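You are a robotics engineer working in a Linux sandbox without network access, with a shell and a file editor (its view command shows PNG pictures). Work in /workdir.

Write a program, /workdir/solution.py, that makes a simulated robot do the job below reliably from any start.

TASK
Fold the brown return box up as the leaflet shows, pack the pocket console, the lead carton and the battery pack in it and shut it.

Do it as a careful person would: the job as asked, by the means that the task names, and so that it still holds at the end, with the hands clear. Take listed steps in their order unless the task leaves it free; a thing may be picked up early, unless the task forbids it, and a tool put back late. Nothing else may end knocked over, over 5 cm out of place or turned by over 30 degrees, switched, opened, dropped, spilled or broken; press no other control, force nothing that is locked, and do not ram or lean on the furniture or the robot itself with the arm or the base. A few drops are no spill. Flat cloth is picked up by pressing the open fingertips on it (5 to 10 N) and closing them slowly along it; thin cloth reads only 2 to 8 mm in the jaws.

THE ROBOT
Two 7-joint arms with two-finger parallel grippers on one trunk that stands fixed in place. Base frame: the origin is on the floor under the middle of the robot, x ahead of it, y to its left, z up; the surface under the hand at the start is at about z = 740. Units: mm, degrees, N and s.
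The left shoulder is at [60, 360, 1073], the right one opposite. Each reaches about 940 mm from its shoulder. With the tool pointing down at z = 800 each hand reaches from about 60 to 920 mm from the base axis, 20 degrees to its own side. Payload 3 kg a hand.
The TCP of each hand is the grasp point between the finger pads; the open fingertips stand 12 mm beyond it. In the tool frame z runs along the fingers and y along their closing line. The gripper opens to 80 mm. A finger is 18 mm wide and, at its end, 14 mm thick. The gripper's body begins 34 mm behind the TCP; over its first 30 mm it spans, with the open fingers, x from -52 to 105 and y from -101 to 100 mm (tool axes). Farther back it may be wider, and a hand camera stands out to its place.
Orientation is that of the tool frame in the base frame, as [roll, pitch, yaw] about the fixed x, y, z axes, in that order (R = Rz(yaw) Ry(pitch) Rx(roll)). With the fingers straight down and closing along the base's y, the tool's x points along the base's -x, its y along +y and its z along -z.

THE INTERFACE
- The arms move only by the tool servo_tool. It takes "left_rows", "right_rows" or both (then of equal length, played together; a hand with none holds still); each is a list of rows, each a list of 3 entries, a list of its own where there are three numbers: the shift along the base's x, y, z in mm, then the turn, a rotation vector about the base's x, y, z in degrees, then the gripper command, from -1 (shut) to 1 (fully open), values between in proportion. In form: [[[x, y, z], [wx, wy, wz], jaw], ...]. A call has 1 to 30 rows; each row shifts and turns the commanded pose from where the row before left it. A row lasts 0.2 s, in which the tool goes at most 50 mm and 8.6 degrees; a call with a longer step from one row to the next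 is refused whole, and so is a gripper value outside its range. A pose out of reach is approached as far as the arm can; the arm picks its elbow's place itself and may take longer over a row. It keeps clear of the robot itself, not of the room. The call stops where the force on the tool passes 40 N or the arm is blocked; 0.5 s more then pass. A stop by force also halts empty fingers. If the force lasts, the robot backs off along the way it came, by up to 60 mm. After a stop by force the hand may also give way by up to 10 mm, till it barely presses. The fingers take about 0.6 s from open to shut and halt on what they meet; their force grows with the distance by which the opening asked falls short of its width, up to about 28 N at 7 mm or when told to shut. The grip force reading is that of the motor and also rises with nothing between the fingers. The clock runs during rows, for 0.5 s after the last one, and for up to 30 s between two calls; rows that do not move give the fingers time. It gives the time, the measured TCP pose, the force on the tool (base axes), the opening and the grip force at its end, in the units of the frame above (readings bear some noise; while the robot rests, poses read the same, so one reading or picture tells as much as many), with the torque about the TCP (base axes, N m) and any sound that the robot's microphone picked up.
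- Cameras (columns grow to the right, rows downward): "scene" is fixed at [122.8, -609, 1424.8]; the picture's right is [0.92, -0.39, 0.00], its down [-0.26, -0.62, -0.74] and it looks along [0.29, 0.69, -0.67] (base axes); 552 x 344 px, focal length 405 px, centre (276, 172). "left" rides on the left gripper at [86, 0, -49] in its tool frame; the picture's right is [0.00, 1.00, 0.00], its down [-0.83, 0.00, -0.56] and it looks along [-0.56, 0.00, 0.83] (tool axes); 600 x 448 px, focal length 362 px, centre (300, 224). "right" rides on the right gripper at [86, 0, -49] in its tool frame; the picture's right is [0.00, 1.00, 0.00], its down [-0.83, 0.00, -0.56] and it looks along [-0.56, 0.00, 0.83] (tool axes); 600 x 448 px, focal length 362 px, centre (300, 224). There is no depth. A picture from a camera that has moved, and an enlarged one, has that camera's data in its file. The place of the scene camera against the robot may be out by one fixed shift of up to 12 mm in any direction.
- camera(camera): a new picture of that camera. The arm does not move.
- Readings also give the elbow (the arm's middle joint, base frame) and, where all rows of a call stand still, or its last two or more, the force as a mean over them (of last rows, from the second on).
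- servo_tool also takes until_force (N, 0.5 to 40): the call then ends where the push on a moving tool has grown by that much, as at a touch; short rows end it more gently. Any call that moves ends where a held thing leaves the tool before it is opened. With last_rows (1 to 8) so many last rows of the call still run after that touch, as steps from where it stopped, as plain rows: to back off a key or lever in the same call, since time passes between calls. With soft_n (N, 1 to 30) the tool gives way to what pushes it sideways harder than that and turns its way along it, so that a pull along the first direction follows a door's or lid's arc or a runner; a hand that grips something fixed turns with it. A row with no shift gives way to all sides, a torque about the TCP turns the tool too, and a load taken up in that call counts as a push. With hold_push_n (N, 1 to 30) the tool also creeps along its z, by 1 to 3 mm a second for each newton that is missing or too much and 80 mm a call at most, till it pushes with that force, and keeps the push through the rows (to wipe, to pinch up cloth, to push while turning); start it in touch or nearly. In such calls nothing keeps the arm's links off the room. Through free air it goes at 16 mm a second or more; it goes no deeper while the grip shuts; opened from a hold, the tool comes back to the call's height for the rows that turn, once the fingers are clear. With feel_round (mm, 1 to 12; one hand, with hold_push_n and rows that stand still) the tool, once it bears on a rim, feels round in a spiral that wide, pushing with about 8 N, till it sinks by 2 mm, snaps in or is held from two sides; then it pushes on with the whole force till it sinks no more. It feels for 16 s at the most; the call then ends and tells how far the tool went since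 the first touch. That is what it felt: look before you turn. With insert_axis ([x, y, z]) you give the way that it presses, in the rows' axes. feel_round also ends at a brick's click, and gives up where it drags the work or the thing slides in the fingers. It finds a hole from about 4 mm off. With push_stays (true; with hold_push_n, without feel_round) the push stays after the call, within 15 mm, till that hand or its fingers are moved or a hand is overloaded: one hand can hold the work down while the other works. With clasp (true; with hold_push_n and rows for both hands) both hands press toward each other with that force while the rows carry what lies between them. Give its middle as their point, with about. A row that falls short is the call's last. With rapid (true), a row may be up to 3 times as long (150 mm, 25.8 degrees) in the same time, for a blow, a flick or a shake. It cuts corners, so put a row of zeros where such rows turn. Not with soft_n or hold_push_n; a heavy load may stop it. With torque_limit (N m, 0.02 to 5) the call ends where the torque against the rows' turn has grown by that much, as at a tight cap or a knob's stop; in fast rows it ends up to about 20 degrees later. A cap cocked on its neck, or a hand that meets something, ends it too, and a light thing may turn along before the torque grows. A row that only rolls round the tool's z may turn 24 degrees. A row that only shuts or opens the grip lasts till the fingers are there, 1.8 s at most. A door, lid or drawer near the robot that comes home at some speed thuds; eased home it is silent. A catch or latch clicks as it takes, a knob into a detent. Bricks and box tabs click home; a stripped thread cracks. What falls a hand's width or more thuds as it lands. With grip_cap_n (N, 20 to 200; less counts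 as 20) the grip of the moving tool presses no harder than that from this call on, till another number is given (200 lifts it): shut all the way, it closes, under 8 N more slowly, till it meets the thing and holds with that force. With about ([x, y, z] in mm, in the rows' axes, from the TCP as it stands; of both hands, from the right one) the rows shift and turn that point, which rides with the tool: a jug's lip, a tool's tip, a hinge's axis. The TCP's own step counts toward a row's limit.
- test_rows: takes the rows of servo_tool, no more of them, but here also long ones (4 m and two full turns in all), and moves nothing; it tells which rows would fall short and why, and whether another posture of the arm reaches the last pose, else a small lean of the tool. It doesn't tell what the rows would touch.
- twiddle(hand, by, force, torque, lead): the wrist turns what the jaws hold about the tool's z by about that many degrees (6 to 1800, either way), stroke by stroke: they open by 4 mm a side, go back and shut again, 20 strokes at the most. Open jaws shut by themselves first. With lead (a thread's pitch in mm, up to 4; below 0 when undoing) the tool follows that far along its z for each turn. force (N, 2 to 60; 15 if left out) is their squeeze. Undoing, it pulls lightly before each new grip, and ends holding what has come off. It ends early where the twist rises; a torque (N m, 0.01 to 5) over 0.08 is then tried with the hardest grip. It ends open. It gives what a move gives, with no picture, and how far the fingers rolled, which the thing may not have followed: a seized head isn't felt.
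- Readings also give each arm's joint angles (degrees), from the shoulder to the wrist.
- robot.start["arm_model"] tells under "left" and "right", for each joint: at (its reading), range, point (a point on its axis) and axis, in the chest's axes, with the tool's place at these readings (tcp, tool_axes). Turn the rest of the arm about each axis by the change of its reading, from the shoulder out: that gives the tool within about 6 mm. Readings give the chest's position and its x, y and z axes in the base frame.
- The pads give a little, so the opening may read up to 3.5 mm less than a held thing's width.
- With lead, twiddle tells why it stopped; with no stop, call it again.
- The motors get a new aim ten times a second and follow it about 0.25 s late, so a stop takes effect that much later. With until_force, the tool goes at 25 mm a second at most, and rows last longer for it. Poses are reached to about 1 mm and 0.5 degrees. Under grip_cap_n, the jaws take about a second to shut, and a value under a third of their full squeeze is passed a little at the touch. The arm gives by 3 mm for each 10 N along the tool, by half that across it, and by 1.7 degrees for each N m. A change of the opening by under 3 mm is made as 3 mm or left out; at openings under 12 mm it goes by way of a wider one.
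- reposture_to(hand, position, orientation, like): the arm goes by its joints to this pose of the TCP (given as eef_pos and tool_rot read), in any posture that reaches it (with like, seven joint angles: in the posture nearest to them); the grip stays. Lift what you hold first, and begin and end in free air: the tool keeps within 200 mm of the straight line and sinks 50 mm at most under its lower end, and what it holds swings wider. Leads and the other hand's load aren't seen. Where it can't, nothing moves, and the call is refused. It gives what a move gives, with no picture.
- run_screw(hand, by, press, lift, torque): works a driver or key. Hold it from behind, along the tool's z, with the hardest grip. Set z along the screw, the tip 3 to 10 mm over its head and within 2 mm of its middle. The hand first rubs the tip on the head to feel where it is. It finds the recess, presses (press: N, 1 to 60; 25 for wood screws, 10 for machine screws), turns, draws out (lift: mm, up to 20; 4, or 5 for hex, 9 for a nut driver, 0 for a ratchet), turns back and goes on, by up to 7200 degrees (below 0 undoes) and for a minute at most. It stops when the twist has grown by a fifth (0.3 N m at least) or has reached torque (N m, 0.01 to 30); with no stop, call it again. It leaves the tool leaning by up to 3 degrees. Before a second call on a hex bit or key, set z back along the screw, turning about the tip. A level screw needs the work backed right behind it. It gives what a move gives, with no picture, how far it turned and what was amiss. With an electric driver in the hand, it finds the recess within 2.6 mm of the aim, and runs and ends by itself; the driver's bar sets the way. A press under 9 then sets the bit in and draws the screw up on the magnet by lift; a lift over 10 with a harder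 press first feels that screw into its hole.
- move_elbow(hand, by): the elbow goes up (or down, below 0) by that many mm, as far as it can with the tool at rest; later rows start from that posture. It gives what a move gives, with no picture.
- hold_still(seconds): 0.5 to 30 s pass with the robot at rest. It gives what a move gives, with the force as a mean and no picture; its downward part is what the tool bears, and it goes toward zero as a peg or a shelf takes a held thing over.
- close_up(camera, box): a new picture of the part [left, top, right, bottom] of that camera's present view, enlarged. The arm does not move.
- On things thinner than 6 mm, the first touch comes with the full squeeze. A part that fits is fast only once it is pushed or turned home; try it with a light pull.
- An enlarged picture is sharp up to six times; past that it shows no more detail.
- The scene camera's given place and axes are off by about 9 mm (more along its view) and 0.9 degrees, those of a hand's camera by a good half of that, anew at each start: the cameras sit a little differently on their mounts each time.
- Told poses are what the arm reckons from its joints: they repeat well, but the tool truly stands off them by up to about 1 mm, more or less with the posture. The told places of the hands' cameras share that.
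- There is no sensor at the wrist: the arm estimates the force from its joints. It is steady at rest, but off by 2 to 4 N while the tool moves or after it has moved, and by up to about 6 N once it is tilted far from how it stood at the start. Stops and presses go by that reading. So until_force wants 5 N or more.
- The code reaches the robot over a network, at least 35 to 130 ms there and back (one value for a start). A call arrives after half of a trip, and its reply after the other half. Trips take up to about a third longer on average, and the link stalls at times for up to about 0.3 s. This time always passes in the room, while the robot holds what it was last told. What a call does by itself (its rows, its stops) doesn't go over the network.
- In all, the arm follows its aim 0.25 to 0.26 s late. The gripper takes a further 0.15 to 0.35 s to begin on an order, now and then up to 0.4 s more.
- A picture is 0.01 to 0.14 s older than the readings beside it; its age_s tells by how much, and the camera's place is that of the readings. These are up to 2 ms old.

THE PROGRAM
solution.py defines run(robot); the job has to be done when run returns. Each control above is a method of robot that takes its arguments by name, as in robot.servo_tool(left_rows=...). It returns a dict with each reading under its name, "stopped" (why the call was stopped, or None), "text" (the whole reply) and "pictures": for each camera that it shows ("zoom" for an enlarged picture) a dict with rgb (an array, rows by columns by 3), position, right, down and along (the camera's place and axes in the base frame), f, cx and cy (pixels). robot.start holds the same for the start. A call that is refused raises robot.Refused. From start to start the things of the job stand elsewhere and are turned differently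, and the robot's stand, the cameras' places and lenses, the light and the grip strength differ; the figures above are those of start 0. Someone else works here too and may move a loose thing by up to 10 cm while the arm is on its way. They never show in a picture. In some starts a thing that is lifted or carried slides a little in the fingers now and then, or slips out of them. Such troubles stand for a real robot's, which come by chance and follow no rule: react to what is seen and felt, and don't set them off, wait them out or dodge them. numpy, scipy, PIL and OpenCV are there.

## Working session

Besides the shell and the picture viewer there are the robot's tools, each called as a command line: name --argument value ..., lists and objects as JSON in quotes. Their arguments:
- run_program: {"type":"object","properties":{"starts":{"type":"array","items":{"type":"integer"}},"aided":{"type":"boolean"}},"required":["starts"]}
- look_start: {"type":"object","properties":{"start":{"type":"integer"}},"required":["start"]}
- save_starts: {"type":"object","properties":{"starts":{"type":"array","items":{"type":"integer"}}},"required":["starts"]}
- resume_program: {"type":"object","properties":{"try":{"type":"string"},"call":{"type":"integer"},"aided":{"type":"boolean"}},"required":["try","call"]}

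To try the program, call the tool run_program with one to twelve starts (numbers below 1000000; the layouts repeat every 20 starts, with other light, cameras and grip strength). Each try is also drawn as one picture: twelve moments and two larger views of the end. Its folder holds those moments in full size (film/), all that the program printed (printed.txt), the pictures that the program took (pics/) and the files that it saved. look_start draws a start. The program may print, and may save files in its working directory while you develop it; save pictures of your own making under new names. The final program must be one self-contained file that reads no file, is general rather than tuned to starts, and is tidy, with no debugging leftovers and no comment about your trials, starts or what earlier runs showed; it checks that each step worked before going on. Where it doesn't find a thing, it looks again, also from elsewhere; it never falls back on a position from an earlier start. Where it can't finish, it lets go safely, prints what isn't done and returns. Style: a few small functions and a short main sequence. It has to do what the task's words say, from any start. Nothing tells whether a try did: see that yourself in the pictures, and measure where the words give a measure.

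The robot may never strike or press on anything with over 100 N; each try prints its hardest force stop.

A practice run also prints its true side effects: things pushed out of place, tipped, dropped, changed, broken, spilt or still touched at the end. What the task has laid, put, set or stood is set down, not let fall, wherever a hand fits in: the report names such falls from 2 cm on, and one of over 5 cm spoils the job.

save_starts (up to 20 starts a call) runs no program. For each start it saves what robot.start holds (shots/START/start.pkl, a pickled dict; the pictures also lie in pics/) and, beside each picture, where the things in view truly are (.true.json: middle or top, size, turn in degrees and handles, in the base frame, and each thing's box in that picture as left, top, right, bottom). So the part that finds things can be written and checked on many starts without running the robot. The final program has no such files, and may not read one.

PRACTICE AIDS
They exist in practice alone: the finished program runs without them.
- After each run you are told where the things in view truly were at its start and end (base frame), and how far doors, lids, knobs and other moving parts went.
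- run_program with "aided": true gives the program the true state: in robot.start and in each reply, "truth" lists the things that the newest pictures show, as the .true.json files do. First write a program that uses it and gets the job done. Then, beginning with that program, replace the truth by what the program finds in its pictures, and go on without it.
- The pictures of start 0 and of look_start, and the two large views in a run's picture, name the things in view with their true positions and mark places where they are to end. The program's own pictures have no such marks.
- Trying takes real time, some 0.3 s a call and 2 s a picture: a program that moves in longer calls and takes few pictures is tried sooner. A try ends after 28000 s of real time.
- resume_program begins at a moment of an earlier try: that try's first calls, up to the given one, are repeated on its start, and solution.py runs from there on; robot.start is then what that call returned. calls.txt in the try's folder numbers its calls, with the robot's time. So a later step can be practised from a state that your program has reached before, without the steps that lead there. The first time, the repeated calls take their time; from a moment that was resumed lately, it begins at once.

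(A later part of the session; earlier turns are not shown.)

```bash
cd /workdir && cat src/d_job.py src/e_folding.py
```

```text
# ---------------------------------------------------------------- knowing where things are

class Job:
    """The robot and what it knows: its cameras' mounts, the box's state and the room on the table."""

    def __init__(self, robot):
        self.robot, self.arms = robot, Arms(robot)
        self.mounts, self.mats = {hand: np.zeros(6) for hand in HANDS}, {}
        self.box, self.room = {}, {}

    def shoot(self, hand):
        shot = Shot(self.robot.camera(camera=hand)["pictures"][hand], self.mounts[hand])
        shot.sort_tints(self.mats.setdefault(hand, np.median(shot.greens(), 0)))
        return shot

    def shoot_from(self, **poses):
        self.arms.travel(height=240 if "back" in self.box else 130, **poses)
        for hand in poses:
            self.arms.untwist(hand)
        return [self.shoot(hand) for hand in poses]

    def search(self, shots, yaws):
        gain = table_map(shots, "card") - 2 * table_map(shots, "mat", "board")
        self.box, score = best_match(gain, box_solids, self.box, yaws)
        return score

    def measure(self, shots, creases=(), shapes=({},), mounts=()):
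        """Fits the box's place and these creases to the shots. False if it doesn't explain them."""
        looks, place = [card_look(shot) for shot in shots], dict(x=14, y=14, yaw=5)
        states = [{**dict.fromkeys(creases, 0), **self.box, **shape} for shape in shapes]
        self.box = settle(shots, looks, box_solids, states, {**place, **dict.fromkeys(creases, 100)})
        self.box, support = fit(shots, looks, box_solids, self.box, {**place, **dict.fromkeys(creases, 20)}, mounts)
        masks = [shot.silhouette(box_solids(self.box)) for shot in shots]
        bare = sum((mask * outside).sum() for mask, (_, _, outside) in zip(masks, looks)) / (np.sum(masks) + 1)
        return support > 60 and bare < .04

    def look(self, *creases, v=70, shapes=({},)):
        """Measures the box from above and from the front, and searches for it if it has moved. Gives the shots."""
        for aside in (0, 0, 90, -90):
            with recovering(self):
                shots = self.shoot_from(left=view((0, v + aside, 0)), right=view((0, v + aside - 70, 0), 264, 45))
                found = self.measure(shots, creases, shapes)
                if not found and self.search(shots[:1], self.box["yaw"] + np.arange(-40, 41, 4)) > .3:
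                    found = self.measure(shots, creases, shapes)
                moved = np.linalg.norm(place_of(self.box)[:2] - self.arms.place[:2])
                self.arms.place = place_of(self.box)
                if found and moved < 60:
                    return shots
        raise Trouble("the box is not seen clearly")

    def survey(self):
        """Finds the flat blank, calibrates the cameras on it and maps the table."""
        shots = []
        for lean, x, y in ((28, 450, 210), (0, 500, 210), (28, 600, 330)):
            shots += self.shoot_from(**{hand: Pose(np.array([x, SIDE[hand] * y, 330]), tool(180, lean), 0)
                                        for hand in HANDS})
            if len(shots) > 2 and self.search(shots, range(-180, 180, 4)) > .6:
                break
        else:
            raise Trouble("the flat box is not found")
        self.measure(shots)
        self.arms.place = np.array([*to_base(place_of(self.box), (0, 40, 0))[:2], 0])
        aside = Pose(np.array([-40, -400, 330]), tool(), 0)
        self.arms.travel(right=aside)
        for target, heading, tilt in (((0, -30, 0), 115, 25), ((0, 10, 0), 235, 20), ((0, 290, 0), 265, 42)):
            shots += self.shoot_from(left=view(target, heading, tilt))
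        shots += self.shoot_from(left=view((0, 40, 0)), right=view((0, -40, 0), 250, 45))
        if not self.measure(shots, mounts=list(self.mounts.values())):
            raise Trouble("the flat box does not match the leaflet's")
        self.arms.place = place_of(self.box)
        self.map_room(shots)

    def map_room(self, shots):
        """Signed distances to the table's near edge, to the order board and to tall things."""
        def largest(mask):
            labels, _ = ndimage.label(ndimage.binary_opening(mask, iterations=2))
            return labels == np.bincount(labels[labels > 0], minlength=2)[1:].argmax() + 1

        def distance(mask):
            return CELL * (ndimage.distance_transform_edt(~mask) - ndimage.distance_transform_edt(mask))

        mat = table_map(shots, "mat") > .5
        blank = painted(mat.shape, [(solid[..., :2] - GRID[0, 0]) / CELL for solid in box_solids(self.box)]) > 0
        free = largest(mat | ndimage.binary_dilation(blank, iterations=3))
        near_mat = ndimage.binary_fill_holes(ndimage.binary_dilation(free, iterations=8))
        blue = largest((table_map(shots, "board", height=8) > .5) & near_mat)
        board = painted(mat.shape, [np.argwhere(blue)[:, ::-1]] if blue.any() else []) > 0
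        rows = (free & mat).sum(1) > 40
        edge = np.percentile(GRID[0, (free & mat)[rows].argmax(1), 0], 25) - CELL / 2
        self.room = {"edge": GRID[..., 0] - edge, "board": distance(board),
                     "tall": distance(~free & ~ndimage.binary_dilation(board, iterations=5) & (GRID[..., 0] > edge + 150))}

    def room_at(self, kind, points):
        return sample(self.room[kind], (np.asarray(points)[..., :2] - GRID[0, 0]) / CELL)


# ---------------------------------------------------------------- making room to work

LEANING = {"left": tool(-90, 30), "right": tool(90, 30)}
OUTWARD = tool(-90, -10)

# What each stage needs, in the box frame: points on the table, a fingertip's place that is either
# clear on it or clear off it, points off the board, points clear of tall things, poses in reach, and
# the turn that suits the wrists.
FRONT_RIM = [(-150, 0), (-150, -130), (-92, -186), (-46, -186), (0, -186), (46, -186), (92, -186), (150, -130), (150, 0)]
TRAY_NEEDS = dict(
    edge=[(-100, -76), (-100, 76), (-55, -170), (-55, 210)], finger=(-160, -30), board=FRONT_RIM + [(-28, -228), (0, -228)],
    tall=[(210, -150), (210, -75), (210, 0), (210, 75), (210, 150), (140, 250), (80, 315), (60, 430)],
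    left=[((-120, 115, 38), tool()), ((120, 0, 12), tool()), ((0, 200, 12), LEANING["left"])],
    right=[((105, -85, 38), tool()), ((-15, -60, 60), tool()), ((-15, -215, 12), tool())], yaw=-5)
LID_NEEDS = dict(
    edge=[(-100, -76), (-100, 76), (-75, 270), (-50, 335)], finger=(-148, 200),
    board=[(-105, -88), (-35, -88), (35, -88), (105, -88), (-105, 0), (105, 0)],
    tall=[(160, -80), (160, 30), (200, 110), (200, 215), (200, 320), (40, 430), (40, 560)],
    left=[((-45, 326, 12), tool()), ((-20, 90, 200), tool()), ((130, 215, 12), tool())],
    right=[((52, 182, 17), LEANING["right"]), ((-72, 200, 30), OUTWARD), ((45, 28, 100), tool()),
           ((10, -125, 60), tool(90, 70))], yaw=3)


def margins(job, needs, places):
    """By how many mm each place (x, y, yaw) meets the tightest of the needs."""
    def turned(vectors):
        u, v = np.asarray(vectors, float).reshape(-1, 2).T
        cos, sin = unit(places[:, 2:])
        return np.dstack([u * cos - v * sin, u * sin + v * cos])

    def room(kind, points):
        return job.room_at(kind, places[:, None, :2] + turned(points))

    parts = [room(kind, needs[kind]).min(1) for kind in ("edge", "board", "tall")]
    parts.append(abs(room("edge", needs["finger"])[:, 0]) - 8)
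    for hand in HANDS:
        for point, R in needs[hand]:
            wrist = point - WRIST * R[:, 2]
            arm = np.insert(places[:, :2] + turned(wrist[:2])[:, 0], 2, TABLE + wrist[2], 1) - job.arms.shoulders[hand]
            along = (arm * np.insert(turned(R[:2, 2])[:, 0], 2, R[2, 2], 1)).sum(1)
            stretch = np.hypot(np.sqrt((arm ** 2).sum(1) - along ** 2) - 88, along)
            parts += [700 - stretch, stretch - 235]
    return np.min(parts, 0)


def make_room(job, needs, slide):
    """Slides the box to where a stage can be done, unless it lies well enough."""
    places = np.mgrid[380:660:6, -40:300:6, -15:13:3].reshape(3, -1).T.astype(float)

    def merit(places):
        way = np.linalg.norm(places[:, :2] - job.arms.place[:2], axis=1)
        return np.minimum(margins(job, needs, places), 16) - .6 * abs(places[:, 2] - needs["yaw"]) - .03 * way

    for _ in range(3):
        merits = merit(places)
        if merit(job.arms.place[None])[0] > merits.max() - 4:
            return
        with recovering(job):
            slide(job, np.linspace(job.arms.place, places[merits.argmax()], 9))
            job.arms.place = places[merits.argmax()]
            job.box.update(zip(PLACE, job.arms.place))
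        job.look()


def slide_blank(job, way):
    """Moves the flat blank along a way of places, under the fingertips of both hands."""
    for bow in range(0, 81, 20):
        bent = way + np.outer(np.sin(np.linspace(0, np.pi, len(way))), (0, bow, 0))
        if job.room_at("board", [to_base(place, np.insert(FRONT_RIM, 2, 0, 1)) for place in bent[1:-1]]).min() > 6:
            way = bent
            break
    spots, paths = {"left": (25, 190, -1), "right": (0, -70, -1)}, {}
    for hand, spot in spots.items():
        R = tool(180 - way[0][2], 0, 15 * SIDE[hand])
        paths[hand] = [put(to_frame(way[0], to_base(place, spot)), R, 0, (0, 14 * SIDE[hand], 12)) for place in way]
    job.arms.travel(**{hand: shifted(path[0], (0, 0, 12)) for hand, path in paths.items()})
    job.arms.move(mm=3, **{hand: path[:1] for hand, path in paths.items()})
    job.arms.move(mm=10, **paths)


def slide_tray(job, way):
    """Moves the tray along a way of places, by its front wall."""
    grip = Pose(np.array([0, -73, 42]), tool(), 40)
    job.arms.travel(right=grip)
    job.arms.grip("right", 0)
    job.arms.go("right", *(Pose(to_frame(way[0], to_base(place, grip.p)), tool(180 + place[2] - way[0][2]), 0)
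                           for place in way), mm=12, deg=3)
    job.arms.grip("right", 40)


def pin(job, hand, u, v, R, gap=70, top=3, force=18):
    """Presses the card down with the fingertips."""
    lowest = (-9 * np.sign(R[2, 0].round(2)), 0, 12)
    job.arms.travel(height=top + 90, **{hand: put((u, v, top + 5), R, gap, lowest)})
    job.arms.press(hand, put((u, v, top), R, gap, lowest), force)
# ---------------------------------------------------------------- folding

class Finger:
    """Poses of a hand that pushes a panel up about its crease, which lies at `at` and faces `out`."""

    def __init__(self, hand, at, out, length, R, part, gap=0, lowest=-5):
        self.hand, self.length, self.R, self.part, self.gap, self.lowest = hand, length, R, part, gap, lowest
        self.at, self.out = np.array([*at, 0]), np.array([*unit(out), 0])

    def pose(self, reach, height):
        return put(self.at + self.out * reach + [0, 0, max(height, self.lowest)], self.R, self.gap, self.part)

    def arc(self, angles, inset):
        radius = self.length - inset
        return [self.pose(radius * cos + 1.5 * sin, 1.5 + radius * sin - 1.5 * cos) for cos, sin in map(unit, angles)]


def touch_down(arms, finger, height):
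    """Brings the fingertip down to the table, gently, a little way off the panel's edge."""
    arms.go(finger.hand, finger.pose(finger.length + 8, height + 5), mm=15)
    arms.go(finger.hand, finger.pose(finger.length + 7, height), mm=1.2)


def catch_edge(arms, finger, sink):
    """Pushes a fingertip along the table against a flat panel's edge; gives how far it had to aim."""
    hand, length = finger.hand, finger.length
    arms.travel(height=80, **{hand: finger.pose(length + 8, 15)})
    touch_down(arms, finger, .5 - sink)
    arms.go(hand, finger.pose(length + 4, .5 - sink), mm=2)
    idle = arms.force(hand) @ finger.out
    for inset in range(5, 14, 2):
        arms.go(hand, finger.pose(length - inset, -sink), mm=3)
        if arms.force(hand) @ finger.out - idle > 7:
            break
    return inset


def pry_up(arms, finger, sink):
    """Lifts a flat panel by friction on its edge, then again from below, so that it stays ajar."""
    inset = catch_edge(arms, finger, sink)
    arms.go(finger.hand, *finger.arc(range(5, 41, 5), inset), mm=2.5)
    arms.go(finger.hand, finger.pose(finger.length + 8, 27), mm=10)
    touch_down(arms, finger, 1.5)
    arms.go(finger.hand, *finger.arc(range(2, 73, 10), 10), mm=5)
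    arms.go(finger.hand, finger.pose(finger.length + 8, 42), mm=12)


def overbend(arms, finger, peak, seconds):
    """Folds a panel that is ajar far past upright and holds it there, against its spring."""
    arms.travel(height=80, **{finger.hand: finger.pose(finger.length + 11, 15)})
    touch_down(arms, finger, 3)
    arms.go(finger.hand, *finger.arc(range(5, 136, 10), 9), mm=8)
    arms.go(finger.hand, *finger.arc([peak], 9), mm=2)
    arms.wait(seconds)
    arms.go(finger.hand, *finger.arc(range(140, 69, -10), 9), finger.pose(30, 100), mm=12)


class Pair:
    """The two side walls or the two lid wings: the left hand works the far one, the right the near."""

    def __init__(self, kind, crease, length, spots, pins, far_tip, good):
        self.crease, self.length, self.spots, self.pins, self.good = crease, length, spots, pins, good
        self.names = {"left": "far " + kind, "right": "near " + kind}
        far, near = ((crease, spots["left"]), 0, length), ((-crease, spots["right"]), 180, length)
        self.prying = {"left": Finger("left", *far, turn([0, 2.5, 0]) @ LEANING["left"], (-9, -40, 12), 80),
                       "right": Finger("right", *near, OUTWARD, (9, -14, 12))}
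        self.bending = {"left": Finger("left", *far, *far_tip), "right": self.prying["right"]}

    def pinch(self, job, hand):
        spot = (SIDE[hand] * self.crease, self.spots[hand] + 10 * SIDE[hand], self.length - 11)
        grip = Pose(np.array(spot), tool(-90, 20 * (hand == "left")), 56)
        job.arms.travel(height=88, **{hand: grip})
        if job.arms.grip(hand, 0) < 1:
            raise Trouble(f"the {self.names[hand]} is not in the jaws")
        job.arms.go(hand, shifted(grip, (0, 0, -5), 0), mm=3)

    def release(self, job, hand):
        job.arms.go(hand, shifted(job.arms.aimed(hand), (0, 0, 5)), mm=3)
        job.arms.grip(hand, 40)

    def stand_up(self, job, seconds):
        """Pries both panels up and overbends them till they stay upright. The other hand holds the box."""
        (low, high), peaks = self.good, dict.fromkeys(HANDS, 160)
        for attempt in range(9):
            angles = {hand: job.box.get(name, 0) for hand, name in self.names.items()}
            if all(low <= angle <= high for angle in angles.values()):
                return
            flat = [hand for hand in ("right", "left") if angles[hand] < 11]
            short = [hand for hand in HANDS if angles[hand] < low]
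            hand = (flat + short + [max(angles, key=angles.get)])[0]
            other, finger = OTHER[hand], (self.prying if flat else self.bending)[hand]
            with recovering(job):
                if hand == "left":
                    job.arms.travel(left=finger.pose(self.length + 8, 90))
                if angles[other] > 60:
                    self.pinch(job, other)
                else:
                    pin(job, other, *self.pins[other])
                if flat:
                    pry_up(job.arms, finger, .5 + .3 * max(attempt - 1, 0))
                elif short:
                    peaks[hand] += np.clip(low + 2 - angles[hand], 3, 8) * (angles[hand] > 60)
                    overbend(job.arms, finger, peaks[hand], seconds)
                else:
                    self.pinch(job, hand)
                    self.release(job, hand)
                if angles[other] > 60:
                    self.release(job, other)
            job.look(*self.names.values(), v=self.spots["left"] / 2 + 60)
        raise Trouble("the panels do not stay upright")


def fold_sides(job):
    pins = {"left": (0, 20, LEANING["left"]), "right": (-55, -45, OUTWARD)}
    far_tip = tool(180, 20), (9, 0, 12), 20, 7.5
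    Pair("side", 96.5, 51.5, {"left": 20, "right": -30}, pins, far_tip, good=(85, 92)).stand_up(job, 8)


def fold_ear(job, hand, name):
    """Takes an ear from above, twists it far inward and leaves it square to its side wall."""
    side, end = (1 if "far" in name else -1), (1 if "back" in name else -1)
    cos, sin = unit(job.box[name.split()[0] + " side"])
    up, inward = np.array([side * cos, 0, sin]), np.array([-side * sin, 0, cos])

    def at(angle, gap=0):
        along = np.array([0, end * unit(angle)[0], 0]) + unit(angle)[1] * inward
        ahead = -along if name == "near back ear" else along
        R = np.column_stack([ahead, np.cross(-up, ahead), -up])
        return Pose(np.array([side * 96.5, end * 73, 1.5]) + 36.5 * up + 45 * along, R, gap)

    start = max(job.box.get(name, 0), 15)
    job.arms.travel(height=90, **{hand: at(start, 80)})
    if job.arms.grip(hand, 0) < 1:
        job.arms.grip(hand, 80)
        raise Trouble(f"the {name} is not in the jaws")
    job.arms.go(hand, *map(at, np.linspace(start, 145, 10)))
    job.arms.wait(4)
    job.arms.go(hand, *map(at, np.linspace(145, 86, 5)))
    job.arms.grip(hand, 24)
    job.box[name] = 84


def fold_ears(job):
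    for hand, end, sides, spot in (("left", "back", ("far", "near"), (0, -155, tool(-90), 60)),
                                   ("right", "front", ("near", "far"), (0, 200, LEANING["left"]))):
        names = [f"{side} {end} ear" for side in sides]
        for attempt in range(4):
            open_ears = [name for name in names if job.box.get(name, 0) < 50]
            if not open_ears:
                break
            with recovering(job):
                pin(job, OTHER[hand], *spot, force=12)
                for name in open_ears:
                    fold_ear(job, hand, name)
            job.look("near side", "far side", *names)
            job.box.update({name: min(job.box[name], 86) for name in names})
        else:
            raise Trouble(f"the {end} ears are not folded in")


STRIP = ("front", "top", "inner")
STRIP_FINGER = Finger("right", (-41, -76.5), -90, 109.5, tool(180, 4), (-9, 14, 12))


def behind_strip(angle, radius, roll=0, gap=0):
    """The back of the inner fingertip at an angle and radius about the front crease."""
    cos, sin = unit(angle)
    return put((-41, -76.5 - radius * cos, radius * sin), tool(180, 4, -roll), gap, (-9, gap / 2 + 14, 12))


def pry_strip(arms, sink):
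    """Lifts the end of the strip that makes the front wall, so that it stays ajar."""
    radius = STRIP_FINGER.length - catch_edge(arms, STRIP_FINGER, sink)
    arms.go("right", *(behind_strip(angle, radius - less) for angle, less in (
        (5, 0), (10, 1), (15, 2), (20, 3), (30, 8), (36, 14), (40, 20))), mm=3.5)
    arms.wait(2)
    arms.go("right", STRIP_FINGER.pose(115, 50), mm=12)


def roll_strip(arms, curled):
    """Rolls the strip up and over the ears, till it hangs between the jaws."""
    def pad(v, z, roll, gap):
        return put((-50, v, z), tool(180, 0, -roll), gap, (0, -gap / 2, 12))

    if curled:
        arms.travel(right=pad(-132, 26, 38, 80))
        arms.go("right", pad(-80, 34, 35, 60), mm=5)
    else:
        arms.travel(right=STRIP_FINGER.pose(117, 15))
        touch_down(arms, STRIP_FINGER, 3)
        arms.go("right", *(behind_strip(*stage) for stage in (
            (2, 100), (10, 97), (20, 94), (30, 90, 5, 12), (40, 88, 12, 24), (55, 86, 20, 36), (70, 84, 25, 42),
            (85, 83, 28, 50), (100, 83, 30, 56), (120, 83, 33, 56))), mm=6, deg=3)
    arms.go("right", pad(-79, 40, 33, 40), pad(-79, 45, 35, 26), mm=4)
    arms.go("right", pad(-79, 27, 35, 26), mm=3)
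    arms.wait(4)
    arms.go("right", pad(-78, 30, 24, 36), pad(-78, 28, 8, 34), pad(-78, 20, 0, 34), mm=4, deg=3)
    arms.go("right", pad(-78, 20, 0, 22), mm=3)


def astride(height, gap, roll=0):
    """The right hand with its fingers on both sides of the front wall."""
    return Pose(np.array([-50, -73, height]), tool(180, 0, roll), gap)


def hover(arms):
    arms.go("right", astride(26, 20), mm=3)
    arms.trim(right=astride(26, 20))


def press_and_rock(arms, gap, then, rolls):
    """Bears on the wall with the palm, changes the grip and rocks the hand."""
    arms.press("right", astride(22, gap), 24, mm=1.5)
    arms.grip("right", then)
    arms.go("right", *(astride(arms.aimed("right").p[2], then, roll) for roll in rolls * 3), mm=1.5, deg=2)
    arms.grip("right", 20)
    hover(arms)


def seat_tabs(arms):
    """Closes the doubled wall lightly, works its tabs into their slots till they click and presses them home."""
    hover(arms)
    for gap in (7, 6, 7.5, 5):
        for height in (32, 35, 38):
            if arms.grip("right", gap) > 12:  # the tabs have caught on the floor
                arms.go("right", astride(height, gap), mm=1.5)
        if not 6 < arms.opening("right") < 14:
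            raise Trouble("the front wall is not doubled over")
        press_and_rock(arms, gap, 0, (13, -2))
        if arms.heard.count("click") >= 2:
            break
    press_and_rock(arms, 20, 20, (6, -4))
    arms.go("right", astride(30, 40), mm=4)


def fold_front_wall(job):
    shapes = [dict(zip(STRIP, angles)) for angles in ((0, 0, 0), (3, 20, 8), (52, 55, 60), (90, 88, 92))]
    job.arms.heard = ""
    for attempt in range(6):
        angles = [job.box.get(name, 0) for name in STRIP]
        with recovering(job):
            pin(job, "left", 0, 66, tool(-90, 45), gap=28)
            if sum(angles) < 12:
                pry_strip(job.arms, .5 + .3 * attempt)
            else:
                roll_strip(job.arms, curled=angles[0] > 30)
                job.arms.go("left", shifted(job.arms.aimed("left"), (0, 0, 14)), mm=5)
                seat_tabs(job.arms)
        seated = job.arms.heard.count("click") >= 2
        job.look(*STRIP[:1 if seated else 3], shapes=shapes[3:] if seated else shapes)
        if seated and job.box["front"] > 82:
            return
    raise Trouble("the front wall's tabs have not clicked home")


def fold_flap(job):
    def finger(roll=0):
        return Finger("left", (-26, 270.5), 90, 44, tool(180, 13, roll), (-9, -14, 12))

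    for attempt in range(5):
        with recovering(job):
            pin(job, "right", 52, 182, LEANING["right"])
            if job.box.get("flap", 0) < 11:
                pry_up(job.arms, finger(), .5 + .3 * attempt)
            job.arms.travel(height=0, left=finger().pose(54, 60))
            touch_down(job.arms, finger(), 3)
            job.arms.go("left", *(finger(np.clip((angle - 55) / 2, 0, 20)).arc([angle], 7)[0] for angle in range(5, 116, 10)), mm=6)
            job.arms.go("left", finger(20).pose(40, 50), finger(20).pose(60, 120), mm=15)
        job.look("flap", v=200)
        if job.box["flap"] > 35:
            return
    raise Trouble("the lid's flap does not stay up")


def fold_wings(job):
    pins = {"left": (50, 232, tool(-90, 20), 30), "right": (-45, 180, tool(90, 40), 50)}
    far_tip = turn([0, 2.5, 0]) @ LEANING["left"], (-9, -32, 12), 64
    Pair("wing", 91.5, 44, {"left": 222, "right": 187}, pins, far_tip, good=(84, 97)).stand_up(job, 6)


def along_lid(back, lid, distance=143):
    """The place (v, z) in the lid's card at a distance from its crease, for these two crease angles."""
    return np.array([76.5, 1.5]) + 51 * unit(back) + distance * unit(back + lid)


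def fold_back_wall(job):
    """Swings lid and back wall upright by the flap, and lets them sink back to leave the box open."""
    def pinch(back, lid, roll, gap=0):
        return Pose(np.array([-20, *along_lid(back, lid) + 30 * unit(90 - roll)]), tool(180, 0, roll), gap)

    arms = job.arms
    for attempt in range(3):
        with recovering(job):
            back, lid = job.box.get("back", 0), job.box.get("lid", 0)
            astride = pinch(back, lid, 90 - back - lid - job.box["flap"], 28)._replace(R=tool(180, 0, 20 - back))
            arms.travel(height=150, right=put((-55, -51, 130), tool(100, 45), 80))
            pin(job, "right", -55, -51, tool(62, 45), gap=80, top=54)
            arms.travel(height=astride.p[2] + 90, left=shifted(astride, (0, 12, 30)))
            arms.go("left", astride, pinch(back, lid, 22 - back)._replace(gap=28), mm=10)
            if arms.grip("left", 0) < 1:
                raise Trouble("the flap is not in the jaws")
            swing = [pinch(angle, min(angle / 4, 8), max(22 - .55 * angle, -12)) for angle in np.linspace(back + 5, 85, 12)]
            arms.go("left", *swing[:-2], mm=10, deg=4)
            with suppress(Trouble):
                arms.go("left", *swing[-2:], mm=10, deg=4)
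            arms.wait(5)
            arms.go("left", *(pinch(angle, 4, max(22 - .6 * angle, -12)) for angle in (70, 60, 50)), mm=15, deg=5)
            arms.grip("left", 40)
            arms.go("left", shifted(arms.aimed("left"), (0, 0, 60)))
            job.box.update(back=30, lid=18, flap=40)
        job.look("back", "lid", "flap", v=170)
        if job.box["back"] > 15 and job.box["back"] + job.box["lid"] > 30:
            return
    raise Trouble("the back wall is not creased")
```

```bash
cd /workdir && cat src/f_packing.py src/g_main.py; cat harness.py; cat solution.py
```

```text
# ---------------------------------------------------------------- packing

# A thing is known by its tints, the glossy battery by its label alone. A slot is u, v and the hand's heading
# in the box. The carton is held lightly and off its middle, so that the fingers miss the ears.
Item = namedtuple("Item", "name size tints label slot off_middle squeeze")
ITEMS = [Item("pocket console", (112, 54, 18), ("purple", "grey"), None, (-39, 4, 270), 0, 200),
         Item("lead carton", (85, 42, 20), ("orange", "grey"), None, (39, 32, 180), 18, 20),
         Item("battery pack", (58, 44, 17), ("teal",), (47, 33, .2), (38, -27, 270), 0, 200)]


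def holding(item, floor, heading, gap=0):
    """The pose in which the fingers are round an item whose middle lies over that point of a floor."""
    return put(floor, tool(heading), gap, (-item.off_middle, 0, 18.5))


def item_solids(item, state, part=None):
    """The item, or a part of it that lies in the middle of its top."""
    length, width, height = part or item.size
    top = state.get("floor", 0) + item.size[2]
    return [to_base(place_of(state), block((-length / 2, length / 2), (-width / 2, width / 2), (top - height, top)))]


def locate(job, item, shot):
    """The item's place, and the height of what it lies on, if the shot shows it."""
    def solids_of(state):
        return item_solids(item, state, item.label)

    thing = ndimage.binary_fill_holes(shot.shows(*item.tints)).astype("f4")
    around = shot.shows("mat", "board", "card", "grey") * (1 - thing)
    foreign = shot.shows(*{"purple", "orange", "teal", "yellow", "red"} - {*item.tints})
    gain = shot.from_above(3 * shot.shows(item.tints[0]) + 1.5 * thing - 1 - 2 * foreign, item.size[2] + 4)
    state, score = best_match(gain, solids_of, {}, range(0, 180, 6))
    spot = to_base(place_of(state), (0, 0, 0))
    on_card = (abs(to_frame(job.arms.place, spot)[:2]) < 90).all()
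    state["floor"] = 3 if on_card else 8 * (job.room_at("board", [spot]).item() < 0)
    looks, ranges = [(cv2.blur(thing, (3, 3)), thing, around)], dict(x=10, y=10, yaw=8)
    state, support = fit([shot], looks, solids_of, settle([shot], looks, solids_of, [state], ranges), ranges)
    return state if score > .8 and support > 8 else None


def find(job, item):
    """Looks for the item on the order board, then around the box, then all over the table."""
    board = GRID.reshape(-1, 2)[job.room["board"].argmin()]
    beside = [job.arms.place[:2] + (0, y) for y in (-100, 150)]
    for spot in (board, *beside, (480, -320), (700, -250), (700, 50)):
        hand = "left" if spot[1] > 150 else "right"
        with recovering(job):
            shot, = job.shoot_from(**{hand: view(to_frame(job.arms.place, (*spot, TABLE)), tilt=20)})
            state = locate(job, item, shot)
            if state:
                return state
    raise Trouble(f"the {item.name} is not found")


def pick(job, item, state):
    """Takes the item across its width, after a last look from just above it. Gives the pose of the grasp."""
    arms, width = job.arms, item.size[1]
    for approach in range(4):
        middle = to_frame(arms.place, to_base(place_of(state), (0, 0, state["floor"])))
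        heading = 135 + (state["yaw"] - arms.place[2] - 135) % 180
        grasp = holding(item, middle, heading, width + (8 if state["floor"] == 3 else 18))
        if approach and np.linalg.norm(grasp.p[:2] - arms.at("right").p[:2]) < 10:
            break
        arms.travel(height=130, right=raised(grasp, 85))
        state = locate(job, item, job.shoot("right")) or find(job, item)
    arms.go("right", raised(grasp, 48), mm=15)
    if not arms.go("right", grasp, mm=5, until_force=9):
        raise Trouble(f"the fingers met something beside the {item.name}")
    if abs(arms.grip("right", 0, grip_cap_n=item.squeeze) - width + 1) > 4:
        raise Trouble(f"the {item.name} is not in the jaws")
    return grasp


def set_down(arms, item, pose):
    """Carries the item over a pose and lowers it. Lets go only if it has come down onto that floor."""
    arms.travel(height=84, carrying=True, right=raised(shifted(pose, gap=0), 84))
    if arms.opening("right") < item.size[1] - 8:
        raise Trouble(f"the {item.name} has slipped out")
    arms.go("right", shifted(pose, (0, 0, -2), 0), mm=5, carrying=True, until_force=8)
    if arms.at("right").p[2] > pose.p[2] + 12:
        return False
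    arms.grip("right", item.size[1] + 5, grip_cap_n=200)
    arms.go("right", raised(arms.aimed("right"), 84), mm=12)
    return True


def is_packed(job, item, shot):
    state = locate(job, item, shot)
    corners = state and to_frame(job.arms.place, item_solids(item, state)[0][0])
    return bool(state) and (abs(corners[:, :2] - (0, 7)) < (89, 69)).all()


def pack(job):
    homes = {}
    for attempt in range(9):
        shot = job.look(v=30)[0]
        missing = [item for item in ITEMS if not is_packed(job, item, shot)]
        if not missing:
            return
        item = missing[0]
        state = find(job, item)
        with recovering(job):
            grasp = pick(job, item, state)
            home = homes.setdefault(item, job.arms.world(grasp))
            poses = holding(item, (*item.slot[:2], 3), item.slot[2]), job.arms.local(home)
            if not any(set_down(job.arms, item, pose) for pose in poses):
                raise Trouble(f"there is no room for the {item.name}")
    raise Trouble("not all three things lie in the box")


# ---------------------------------------------------------------- shutting

def on_lid(back, lid, distance, roll, gap=0):
    """The left hand with the back of a fingertip on the outer face of the lid."""
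    return put((-10, *along_lid(back, lid, distance) + 1.5 * unit(back + lid - 90)), tool(180, 0, roll), gap, (0, -14 - gap / 2, 12))


def over_hinge(ajar):
    """The left hand's open fingers on the back wall and on the lid, which they keep so far ajar."""
    cos, sin = unit(ajar)
    roll = ajar + np.degrees(np.arcsin((1.5 - 1.5 * sin + 10.5 * cos) / 80))
    return put((-10, 78, 42), tool(180, 0, roll), 80, (0, 40, 12))


def in_front(v, z, lean=55, edge=9):
    """The right hand, pointing at the box, with the upper (9) or lower (-9) edge of its fingertips at (v, z)."""
    return put((10, v, z), tool(90, lean), 60, (edge, 0, 12))


def on_flap(lid, flap, distance):
    angle = 90 + lid + flap
    return in_front(*along_lid(90, lid) + distance * unit(angle) + 1.5 * unit(angle - 90))


def on_flap_edge(lid, flap, off=0):
    """The flat of the right fingertips against the flap's free edge, or so far off it."""
    return in_front(*along_lid(90, lid) + 44 * unit(90 + lid + flap) + off * unit(145), edge=-2)


def swing_lid_over(job):
    """Pushes lid and back wall up from behind, till the left hand holds the lid ajar over the box."""
    arms, back, lid = job.arms, job.box["back"], job.box["lid"]
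    pin(job, "right", 10, -73, tool(90, 70), gap=60, top=54)
    stages = [(back - 4, lid, 62)] * int(back + lid < 95)
    stages += [stage for stage in ((40, 22, 58), (52, 28, 52)) if sum(stage[:2]) > back + lid] + [(64, 36, 45)]
    first, *rest = [raised(on_lid(back, lid, 126, roll), 90) for back, lid, roll in stages]
    for R in (tool(180, 0, 30), first.R):
        arms.travel(height=230, left=Pose(first.p + (0, 50, 140), R, 0))
    arms.travel(height=0, left=shifted(first, (0, 50, 35)))
    arms.go("left", first, mm=25)
    arms.go("left", *rest, mm=8, deg=3)
    arms.go("left", *(on_lid(64, 36, distance, 45, gap) for distance, gap in ((120, 20), (112, 40), (100, 60), (85, 80), (72, 80))), mm=5)
    arms.go("left", *(on_lid(back, lid, 80, roll, 80) for back, lid, roll in (
        (78, 36, 44), (90, 38, 42), (91, 48, 38), (91, 58, 35))), over_hinge(27), mm=5, deg=3)


def tuck_flap(arms, flap):
    """Bends the flap under with the right hand and lowers the lid, so that the flap goes in behind the front wall."""
    arms.go("right", in_front(-73, 61, 70, -9), mm=4)
    arms.go("right", in_front(-130, 63, 70, -9), on_flap_edge(62, flap, 45), on_flap_edge(62, flap, 15), mm=30, deg=6)
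    arms.go("right", *(on_flap_edge(*stage) for stage in np.linspace((62, flap), (64, 80), 5)), on_flap(63, 95, 32), on_flap(63, 108, 30), mm=5)
    for lid, flap, distance in ((68, 108, 26), (73, 106, 22), (77, 103, 15)):
        arms.move(mm=4, deg=1, left=[over_hinge(90 - lid)], right=[on_flap(lid, flap, distance)])
    arms.go("right", shifted(arms.aimed("right"), (0, -15, 3)), in_front(-110, 90), mm=5)


def press_lid(arms):
    arms.go("left", *map(over_hinge, (8, 4, 1, -2)), mm=3, deg=1)
    arms.go("left", over_hinge(10), mm=4, deg=2)
    arms.go("left", *(shifted(arms.aimed("left"), by) for by in ((0, 10, 5), (0, 15, 110))), mm=10)


def lid_slope(job, shots):
    """How far the lid stands ajar: the slope at which its print looks alike in both shots."""
    def likeness(ajar):
        u, way = np.meshgrid(np.arange(-80, 80, 2.), np.arange(20, 135, 2.))
        v, z = np.moveaxis(along_lid(job.box["back"], 0, 0) + (0, 1.5) + way[..., None] * unit(180 - ajar), -1, 0)
        faces = [sample(shot.light, shot.pixels(to_base(job.arms.place, np.dstack([u, v, z])))) for shot in shots]
        return np.corrcoef([(face - cv2.blur(face, (15, 15))).ravel() for face in faces])[0, 1]

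    best, ajar = max((likeness(ajar), ajar) for ajar in range(-6, 40))
    return ajar if best > .4 else 90


def shut(job):
    shapes = [{}] + [dict(back=back, lid=lid, flap=flap) for back, lid, flap in ((89, 91, 88), (52, 52, 30))]
    ajar = 90
    for attempt in range(4):
        with recovering(job):
            if ajar > 13:
                swing_lid_over(job)
                tuck_flap(job.arms, job.box["flap"])
            else:
                job.arms.travel(height=170, left=shifted(over_hinge(16), (0, 10, 5)))
            press_lid(job.arms)
        shots = job.look("back", "lid", v=20, shapes=shapes)
        ajar = lid_slope(job, shots) if job.box["back"] > 80 else 90
        if ajar < 3:
            return
    raise Trouble("the lid does not stay shut")


# ---------------------------------------------------------------- the job

@contextmanager
def recovering(job):
    """Lets go if the attempt inside fails, so that the caller can look and try again."""
    try:
        yield
    except Trouble as trouble:
        print("Looking again:", trouble)
        let_go(job)


def let_go(job):
    """Sets down what is carried, eases the jaws open and takes the hands up and apart, the higher one first."""
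    arms = job.arms
    for hand in sorted(HANDS, key=lambda hand: -arms.at(hand).p[2]):
        with suppress(Trouble):
            if arms.aim[hand].gap == 0 and arms.opening(hand) > 35:
                arms.go(hand, shifted(arms.aimed(hand), (0, 0, 15 - arms.aimed(hand).p[2])), mm=5, until_force=8)
        with suppress(Trouble):
            if arms.opening(hand) > 1:
                arms.grip(hand, np.clip(arms.opening(hand) + 10, 40, 80))
        with suppress(Trouble):
            up = raised(shifted(arms.aimed(hand), (0, 0, 50)), 150)
            arms.go(hand, up, mm=15)
            arms.go(hand, shifted(up, (0, SIDE[hand] * 100, 30)))
        if arms.at(hand).p[2] > 140:
            arms.untwist(hand)


STEPS = [
    ("find the box", Job.survey),
    ("make room for the tray", lambda job: make_room(job, TRAY_NEEDS, slide_blank)),
    ("fold the sides up", fold_sides),
    ("fold the ears in", fold_ears),
    ("fold the front wall", fold_front_wall),
    ("make room for the lid", lambda job: make_room(job, LID_NEEDS, slide_tray)),
    ("crease the flap", fold_flap),
    ("crease the wings", fold_wings),
    ("fold the back wall", fold_back_wall),
    ("pack the console, the carton and the battery", pack),
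    ("shut the lid", shut),
]


def run(robot):
    job = Job(robot)
    for number, (_, step) in enumerate(STEPS):
        try:
            step(job)
        except (Trouble, robot.Refused) as trouble:
            let_go(job)
            print(f"Stopped: {trouble}. Not done:", ", ".join(name for name, _ in STEPS[number:]))
            return
    print("The box is folded, packed and shut.")
"""Development wrapper: logs estimates against the truth, checks clearances, saves the job for resuming."""
import json,re,sys,pickle,time,itertools,traceback,os
import numpy as np, prog
from prog import *
np.set_printoptions(precision=1,suppress=True,linewidth=200)
def log(*a):
    with open('log.txt','a') as f: print(*a,file=f)
NAMES={'left side':'near side','right side':'far side','left front ear':'near front ear','right front ear':'far front ear','left back ear':'near back ear','right back ear':'far back ear','front wall':'front','wall top':'top','inner wall':'inner','back wall':'back','lid':'lid','left lid wing':'near wing','right lid wing':'far wing','lid flap':'flap'}
ABBR={v:(''.join(w[0] for w in v.split()) if ' ' in v else v) for v in NAMES.values()}
BOXES=[((-10,10),None,(-34,12)),((-21,21),(-102,102),(-100,-34)),((-52,-21),(-18,18),(-85,-47)),((70,108),(-18,18),(-100,-52)),((-45,45),(-45,45),(-260,-100))]
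def boxes(gap): return [np.array([x,y or (-gap/2-20,gap/2+20),z],float) for x,y,z in BOXES]
def cloud(gap): return np.concatenate([np.array(list(itertools.product(*[np.linspace(a,b,int((b-a)/15)+2) for a,b in B]))) for B in boxes(gap)])
CL=cloud(40); LOW=np.concatenate([list(itertools.product(*B)) for B in boxes(0)[1:]])
def apart(a,b):
    q=(CL@a.R.T+a.p-b.p)@b.R
    return min(np.linalg.norm(np.maximum(np.maximum(B[:,0]-q,q-B[:,1]),0),axis=1).min() for B in boxes(b.gap))
class Proxy:
    def __init__(s,robot,first=0): s._r=robot; s.n=first; s.T={}; s.ref={}; s.seen=set(); s.start=robot.start; s.Refused=robot.Refused; s.t=0; s.note(robot.start); s.job=None; s.trace=False; s.peak=0
    def note(s,r):
        if isinstance(r,dict):
            for t in r.get('truth',[]):
                old=s.T.get(t['name'])
                if old and 'centre' in t and not t['name'].startswith('brown') and 'centre' in old:
                    d=np.subtract(t['centre'],old['centre'])
                    if np.abs(d).max()>3.5 and 'plug' not in t['name'] and not(t['name'] in [i.name for i in ITEMS] and 'pack' in where() and 'pick' not in where() and 'find' not in where()): log(f' #{s.n} MOVED',t['name'][-8:],I(d))
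                if t['name'] in('box leaflet','order board','yellow cloth') and 'centre' in t:
                    ref=s.ref.setdefault(t['name'],t['centre']); d=np.subtract(t['centre'],ref)
                    if np.abs(d).max()>1.9: log(f' #{s.n} NUDGED',t['name'][-7:],I(d),where()); s.ref[t['name']]=t['centre']
                s.T[t['name']]=t; s.seen.add(t['name'])
            s.t=r.get('time_s',s.t)
    def __getattr__(s,name):
        f=getattr(s._r,name)
        def call(**kw):
            s.n+=1; r=f(**kw); s.note(r)
            if name=='move_elbow': r['text']=r['text'].replace('out of reach','')
            if name!='camera' and 'left_force' in r:
                with open('joints.txt','a') as jf: print(json.dumps([s.n,name,where(),r['left_joint angles'],r['right_joint angles'],r['left_elbow'],r['right_elbow']]),file=jf)
                s.peak=max(s.peak,*(np.linalg.norm(r[h+'_force']) for h in HANDS))
                if r.get('stopped') or 'out of reach' in r['text'] or r.get('heard'):
                    txt=' '.join(l for l in r['text'].split('\n') if 'out of reach' in l or not l.startswith(('left','right','chest','time_s','stops so far')))
                    for x,y in ((r'stopped in row \d+ \((.)\w+ hand\): ',r'\1:'),(r'the force on the tool passed its limit at (\d+) N \(.*?\)',r'JOLT\1'),(r'; the commanded pose.*',''),('the held thing left the tool','left-tool'),('the force on the tool changed by as much as was asked','touch'),(r' hand out of reach, approached as far as the arm can: rows? [-\d, ]*',' SHORT ')): txt=re.sub(x,y,txt)
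                    if 'touch' not in txt and 'click, click' not in txt and not('left-tool' in txt and 'seat_tabs' in where()) and not('left-tool' in txt and 'roll_strip' in where()): log(f' #{s.n}',txt[:130],where())
                    if 'out of reach' in r['text'] or 'leant' in r['text']: log(' J',I(r['left_joint angles']),I(r['right_joint angles']),'E',I(r['left_elbow']),I(r['right_elbow']),'P',I(r['left_eef_pos']),I(r['right_eef_pos']))
            return r
        return call
def where(): return '<'+'/'.join(f'{f.name}:{f.lineno}' for f in traceback.extract_stack() if f.filename.endswith('prog.py') and f.name not in('move','go','press','grip','trim','run','<lambda>','travel','shoot_from','recovering','stand_up') and not f.name.startswith('fold_') or f.name in('fold_ear','fold_back_wall','fold_flap'))+'>'
LAST={}; LASTP=np.zeros(3); CLOSE=[-1]
def angles(P,est=None,changed=False):
    out=[]
    for k,v in NAMES.items():
        t=P.T.get('brown return box '+k); seen='brown return box '+k in P.seen
        e=est.get(v,0) if est else 0
        if seen:
            same=abs(LAST.get(k,0)-t['now'])<2
            if same and (changed or (est and (abs(e-t['now'])<7 or ' ear' in v or v in('top','inner')))): continue
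            LAST[k]=t['now']
        if seen and (changed or abs(t['now'])>1.5 or abs(e)>1.5) and not(' ear' in v and est and (t['now']<5 or 78<t['now']<92)): out.append(f"{ABBR[v]}={t['now']:.0f}"+(f"({e:.0f})" if est and abs(e-t['now'])>3.5 else ''))
    return ' '.join(out)
def I(x): return '('+','.join(f'{v:.0f}' for v in x)+')'
def peek(job,tag,cam='scene'):
    P=job.robot; P.seen=set(); P.camera(camera=cam); a=job.arms; b=P.T.get('brown return box')
    log(f'#{P.n} {tag}',*[f'{h[0]}:{I(a.at(h).p)} F{I(a.force(h))} o{a.opening(h):.0f}' for h in HANDS if a.at(h).p[2]<228],angles(P,None,True),b and I(to_frame(a.place,b['centre'])[:2]))
_rows=Arms.rows
def rows(self,hand,poses):
    self.pending=getattr(self,'pending',{}); self.pending[hand]=[self.aim[hand]]+list(poses); return _rows(self,hand,poses)
Arms.rows=rows
_note=Arms.note
def note(self,reply):
    pend=getattr(self,'pending',{}); self.pending={}
    if pend:
        n=len(next(iter(pend.values()))); L,R=[pend.get(h,[self.aim[h]]*n) for h in HANDS]
        d=min((apart(l,r) for l,r in list(zip(L,R))[::-2] if np.linalg.norm(l.p-r.p)<330),default=99)
        z=min((LOW@p.R.T+p.p)[:,2].min()-TABLE for ps in pend.values() for p in ps)
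        if d<CLOSE[0] or z<5: log(f'  #{self.robot.n} CLOSE hands {d:.0f} table {z:.0f}',where())
    _note(self,reply)
Arms.note=note
_look=Job.look
def report(job,tag):
    P=job.robot; b=P.T.get('brown return box')
    e=(place_of(job.box)-[*b['centre'][:2],b['yaw']]) if b else [0]; e=f' err{e}' if np.abs(e).max()>3.2 else ''
    pl=place_of(job.box); moved=np.abs(pl-LASTP).max()>8; LASTP[:]=pl
    log(f'#{P.n}'+(f' {I(pl)}' if moved else '')+e+(f' F{P.peak:.0f}' if P.peak>31 else ''),angles(P,job.box) if b else {ABBR[k]:round(v) for k,v in job.box.items() if k in ABBR}); P.peak=0
    if JLOG[0]: log('   J',I(job.arms.now['left_joint angles']),I(job.arms.now['right_joint angles']))
JLOG=[0]
def look(job,*a,**k):
    job.robot.seen=set()
    try: return _look(job,*a,**k)
    finally: report(job,' look')
Job.look=look
TROUBLES=[0,4]
def _print(*a):
    log('PRINT',' '.join(map(str,a))[:90]); TROUBLES[0]+=1
    if TROUBLES[0]>=TROUBLES[1]: raise SystemExit
prog.print=_print
def watch(*names,cam='scene'):
    """peek after these functions of the program"""
    for name in names:
        def wrap(f,name=name):
            def g(*a,**k):
                r=f(*a,**k); peek(JOB[0],name+(f' -> {r}' if r is not None else ''),cam); return r
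            return g
        setattr(prog,name,wrap(getattr(prog,name)))
JOB=[None]
def play(robot,first=0,last=99,resume=None,before=None):
    P=Proxy(robot); job=None
    if resume:
        saved=pickle.load(open(f'/workdir/runs/{resume}/job{first}.pkl','rb')); P.n=saved.pop('n'); aim=saved.pop('aim'); P.start={**saved.pop('start'),**P.start}
        job=Job(P); job.__dict__.update(saved); job.arms.wait(.5); job.arms.aim=aim; job.arms.place=place_of(job.box)
    else: job=Job(P)
    JOB[0]=job
    if before: before(job)
    for k,(name,step) in list(enumerate(STEPS))[first:last]:
        pickle.dump({**{a:b for a,b in job.__dict__.items() if a not in('robot','arms')},'n':P.n,'aim':job.arms.aim,'start':{a:b for a,b in P.start.items() if a not in('pictures','truth')}},open(f'job{k}.pkl','wb'))
        log(f'== {k} {name} from call {P.n}')
        try: step(job)
        except (Trouble,robot.Refused) as e: log('FAILED',e); return job
        except SystemExit: peek(job,'gave up'); return job
        if k==0: report(job,'survey')
    k=min(last,len(STEPS)); pickle.dump({**{a:b for a,b in job.__dict__.items() if a not in('robot','arms')},'n':P.n,'aim':job.arms.aim,'start':{a:b for a,b in P.start.items() if a not in('pictures','truth')}},open(f'job{k}.pkl','wb'))
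    log(f'== {k} end at call {P.n}'); return job

def trace(*names,cam='scene'):
    """peek after every arm call made directly by these functions"""
    for m in ('go','move','grip','wait','travel'):
        def wrap(f,m=m):
            def g(self,*a,**k):
                r=f(self,*a,**k); fr=sys._getframe(1)
                if fr.f_code.co_name in names: peek(JOB[0],f'{fr.f_code.co_name}:{fr.f_lineno}',cam)
                return r
            return g
        setattr(Arms,m,wrap(getattr(Arms,m)))

def fine(job,tag,*keys):
    P=job.robot; P.seen=set(); P.camera(camera='scene'); a=job.arms; inv={v:k for k,v in NAMES.items()}
    log(tag,'r',a.at('right').p,I(a.force('right')),a.opening('right'),a.now['right_finger_force'],[P.T['brown return box '+inv[k]]['now'] if 'brown return box '+inv[k] in P.seen else None for k in keys])

_trim=Arms.trim
def trim(self,carrying=False,**goals):
    if TRIM[0]: log(f'  #{self.robot.n} trim',*[f'{h[0]}{self.at(h).p-g.p} {np.linalg.norm(turn_between(g.R,self.at(h).R)):.1f}' for h,g in goals.items()])
    _trim(self,carrying,**goals)
Arms.trim=trim; TRIM=[0]

_locate=prog.locate
def locate(job,item,shot):
    st=_locate(job,item,shot); t=job.robot.T.get(item.name)
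    if LOCATE[0] or not st and shot.picture['position'][2]<TABLE+200:
        log(f'  #{job.robot.n} locate {item.name[:7]}',st and (I(to_frame(job.arms.place,to_base(place_of(st),(0,0,0)))[:2]),round(st['yaw']-job.arms.place[2]),st['floor']),
            st and t and np.array([st['x']-t['centre'][0],st['y']-t['centre'][1],wrap(st['yaw']-t['yaw'],180)]))
    return st
prog.locate=locate; LOCATE=[0]

def snap(job,k):
    P=job.robot
    pickle.dump({**{a:b for a,b in job.__dict__.items() if a not in('robot','arms')},'n':P.n,'aim':job.arms.aim,'start':{a:b for a,b in P.start.items() if a not in('pictures','truth')}},open(f'job{k}.pkl','wb'))
    log('snap',k,'at',P.n)
import sys; sys.path.insert(0,'/workdir')
from harness import *
def run(robot):
    TROUBLES[1]=9
    play(robot)
```

```bash
cd /workdir && cat l ll lb pm; ls runs | tail -20; cat runs/113_start26/log.txt | tail -50; ls runs/113_start26/pics | tail -60
```

```text
#!/bin/bash
d=$(ls -d /workdir/runs/* | tail -1); echo $d; cut -c1-${1:-220} $d/log.txt | head -${2:-60}
#!/bin/bash
# logs of the newest batch, one line a step
n=$(ls /workdir/runs | tail -1 | cut -d_ -f1)
for d in $(ls -d /workdir/runs/* | tail -${1:-1}); do echo "#### $(basename $d)"; sed 's/ look / /; s/^== \([0-9]*\) .* call /\n=\1 @/' $d/log.txt | cut -c1-${2:-170} | tr '\n' '|' | sed 's/||/\n/g'; echo; grep -A12 Traceback $d/printed.txt | tail -6; done
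#!/bin/bash
# only the unusual lines of the newest N runs
for d in $(ls -d /workdir/runs/* | tail -${1:-1}); do echo "#### $(basename $d) $(grep '^==' $d/log.txt | awk '{printf "%s ",$NF}')"; grep -E "PRINT|FAILED|MOVED|NUDGED|JOLT|SHORT|blocked|err|gave up|set_down|locate|CLOSE" $d/log.txt | cut -c1-${2:-130} | head -${3:-14}; tail -2 $d/log.txt | head -1 | cut -c1-120; grep -A12 Traceback $d/printed.txt | tail -6; done
#!/bin/bash
# montage of the last N pictures of the newest run
d=$(ls -d /workdir/runs/* | tail -1); python3 /workdir/tmp/mont.py /workdir/tmp/m.png ${2:-2} ${3:-1} $(ls $d/pics/*.png | tail -${1:-4})
112_start20
112_start23
112_start24
112_start27
112_start28
112_start32
112_start42
112_start59
113_start25
113_start26
113_start29
113_start30
113_start31
113_start33
113_start34
113_start35
113_start41
113_start56
113_start57
113_start58
#298 fw=34
#319 fw=94
#335 nw=92 fw=90
== 8 fold the back wall from call 335
#358 fs=89 top=90 inner=89 back=32 lid=18 flap=35
== 9 pack the console, the carton and the battery from call 358
#362 
 #371 r:left-tool <pack:1074/<genexpr>:1074/set_down:1044>
PRINT Looking again: a move was stopped: stopped in row 5 (right hand): the held thing left the 
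#380 
 #389 r:left-tool <pack:1074/<genexpr>:1074/set_down:1044>
PRINT Looking again: a move was stopped: stopped in row 4 (right hand): the held thing left the 
#398 
#416 
 #431 r:left-tool <pack:1074/<genexpr>:1074/set_down:1047>
PRINT Looking again: there is no room for the lead carton
#443 (530,202,18) 
#465 
#486 
 #495 r:left-tool <pack:1074/<genexpr>:1074/set_down:1044>
PRINT Looking again: a move was stopped: stopped in row 7 (right hand): the held thing left the 
#505 
 #514 NUDGED r board (-1,2,0) <pack:1071/pick:1037>
#523 
== 10 shut the lid from call 523
 #532 the left wrist leant on something, up to 61 N hardest press of base, trunk or arm so far: 45 N l:the arm was blocked (hand on some <shut:1159/swing_lid_over:1116>
 J (-2,-8,-35,147,52,75,-51) (17,54,18,92,78,57,39) E (84,408,1395) (341,-247,1196) P (436,457,988) (563,129,806)
PRINT Looking again: a move was stopped: stopped in row 7 (left hand): the arm was blocked (hand
 #533 the left wrist leant on something, up to 16 N hardest press of base, trunk or arm so far: 45 N l:the arm was blocked <shut:1157/let_go:1195>
 J (-2,-8,-35,147,52,75,-50) (17,54,18,93,78,57,39) E (82,408,1395) (340,-246,1196) P (435,457,988) (563,130,805)
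#542 
 #552 the left wrist leant on something, up to 61 N hardest press of base, trunk or arm so far: 45 N l:the arm was blocked <shut:1159/swing_lid_over:1116>
 J (14,-10,-51,147,50,72,-49) (15,54,21,93,76,55,39) E (73,423,1393) (345,-255,1194) P (435,458,985) (562,129,805)
PRINT Looking again: a move was stopped: stopped in row 7 (left hand): the arm was blocked; the 
 #553 the left wrist leant on something, up to 38 N hardest press of base, trunk or arm so far: 45 N l:the arm was blocked <shut:1157/let_go:1195>
 J (14,-11,-50,147,49,72,-48) (15,54,21,93,76,55,39) E (68,423,1393) (344,-255,1195) P (434,457,988) (562,129,805)
#562 top=93(88) inner=86(92) back=30
 #573 the left wrist leant on something, up to 45 N hardest press of base, trunk or arm so far: 45 N l:the arm was blocked <shut:1159/swing_lid_over:1116>
 J (14,-9,-51,147,50,72,-49) (18,53,17,93,79,57,38) E (75,422,1393) (339,-246,1198) P (435,459,984) (562,126,805)
PRINT Looking again: a move was stopped: stopped in row 7 (left hand): the arm was blocked; the 
 #574 the left wrist leant on something, up to 40 N hardest press of base, trunk or arm so far: 45 N l:the arm was blocked <shut:1157/let_go:1195>
 J (13,-13,-50,147,48,72,-46) (18,53,17,93,79,57,38) E (57,425,1393) (339,-246,1199) P (435,459,998) (562,128,805)
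#582 
 #592 the left wrist leant on something, up to 68 N hardest press of base, trunk or arm so far: 50 N l:the arm was blocked <shut:1159/swing_lid_over:1116>
 J (13,-10,-48,148,51,71,-49) (15,54,20,93,77,56,39) E (72,421,1394) (343,-254,1196) P (436,447,982) (562,126,805)
PRINT Looking again: a move was stopped: stopped in row 7 (left hand): the arm was blocked; the 
 #594 the left wrist leant on something, up to 41 N hardest press of base, trunk or arm so far: 50 N l:JOLT40 <shut:1157/let_go:1196>
 J (10,-19,-46,147,44,73,-40) (15,54,20,94,77,56,39) E (22,427,1390) (343,-254,1197) P (432,457,1036) (562,126,805)
#604 
FAILED the lid does not stay shut
474_right.json
474_right.png
492_left.json
492_left.png
493_right.json
493_right.png
496_left.json
496_left.png
497_right.json
497_right.png
499_right.json
499_right.png
503_right.json
503_right.png
506_right.json
506_right.png
519_left.json
519_left.png
520_right.json
520_right.png
525_right.json
525_right.png
528_right.json
528_right.png
540_left.json
540_left.png
541_right.json
541_right.png
544_right.json
544_right.png
546_right.json
546_right.png
560_left.json
560_left.png
561_right.json
561_right.png
565_right.json
565_right.png
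567_right.json
567_right.png
579_left.json
579_left.png
580_right.json
580_right.png
599_left.json
599_left.png
600_right.json
600_right.png
619_left.json
619_left.png
620_right.json
620_right.png
640_left.json
640_left.png
641_right.json
641_right.png
662_left.json
662_left.png
663_right.json
663_right.png
```

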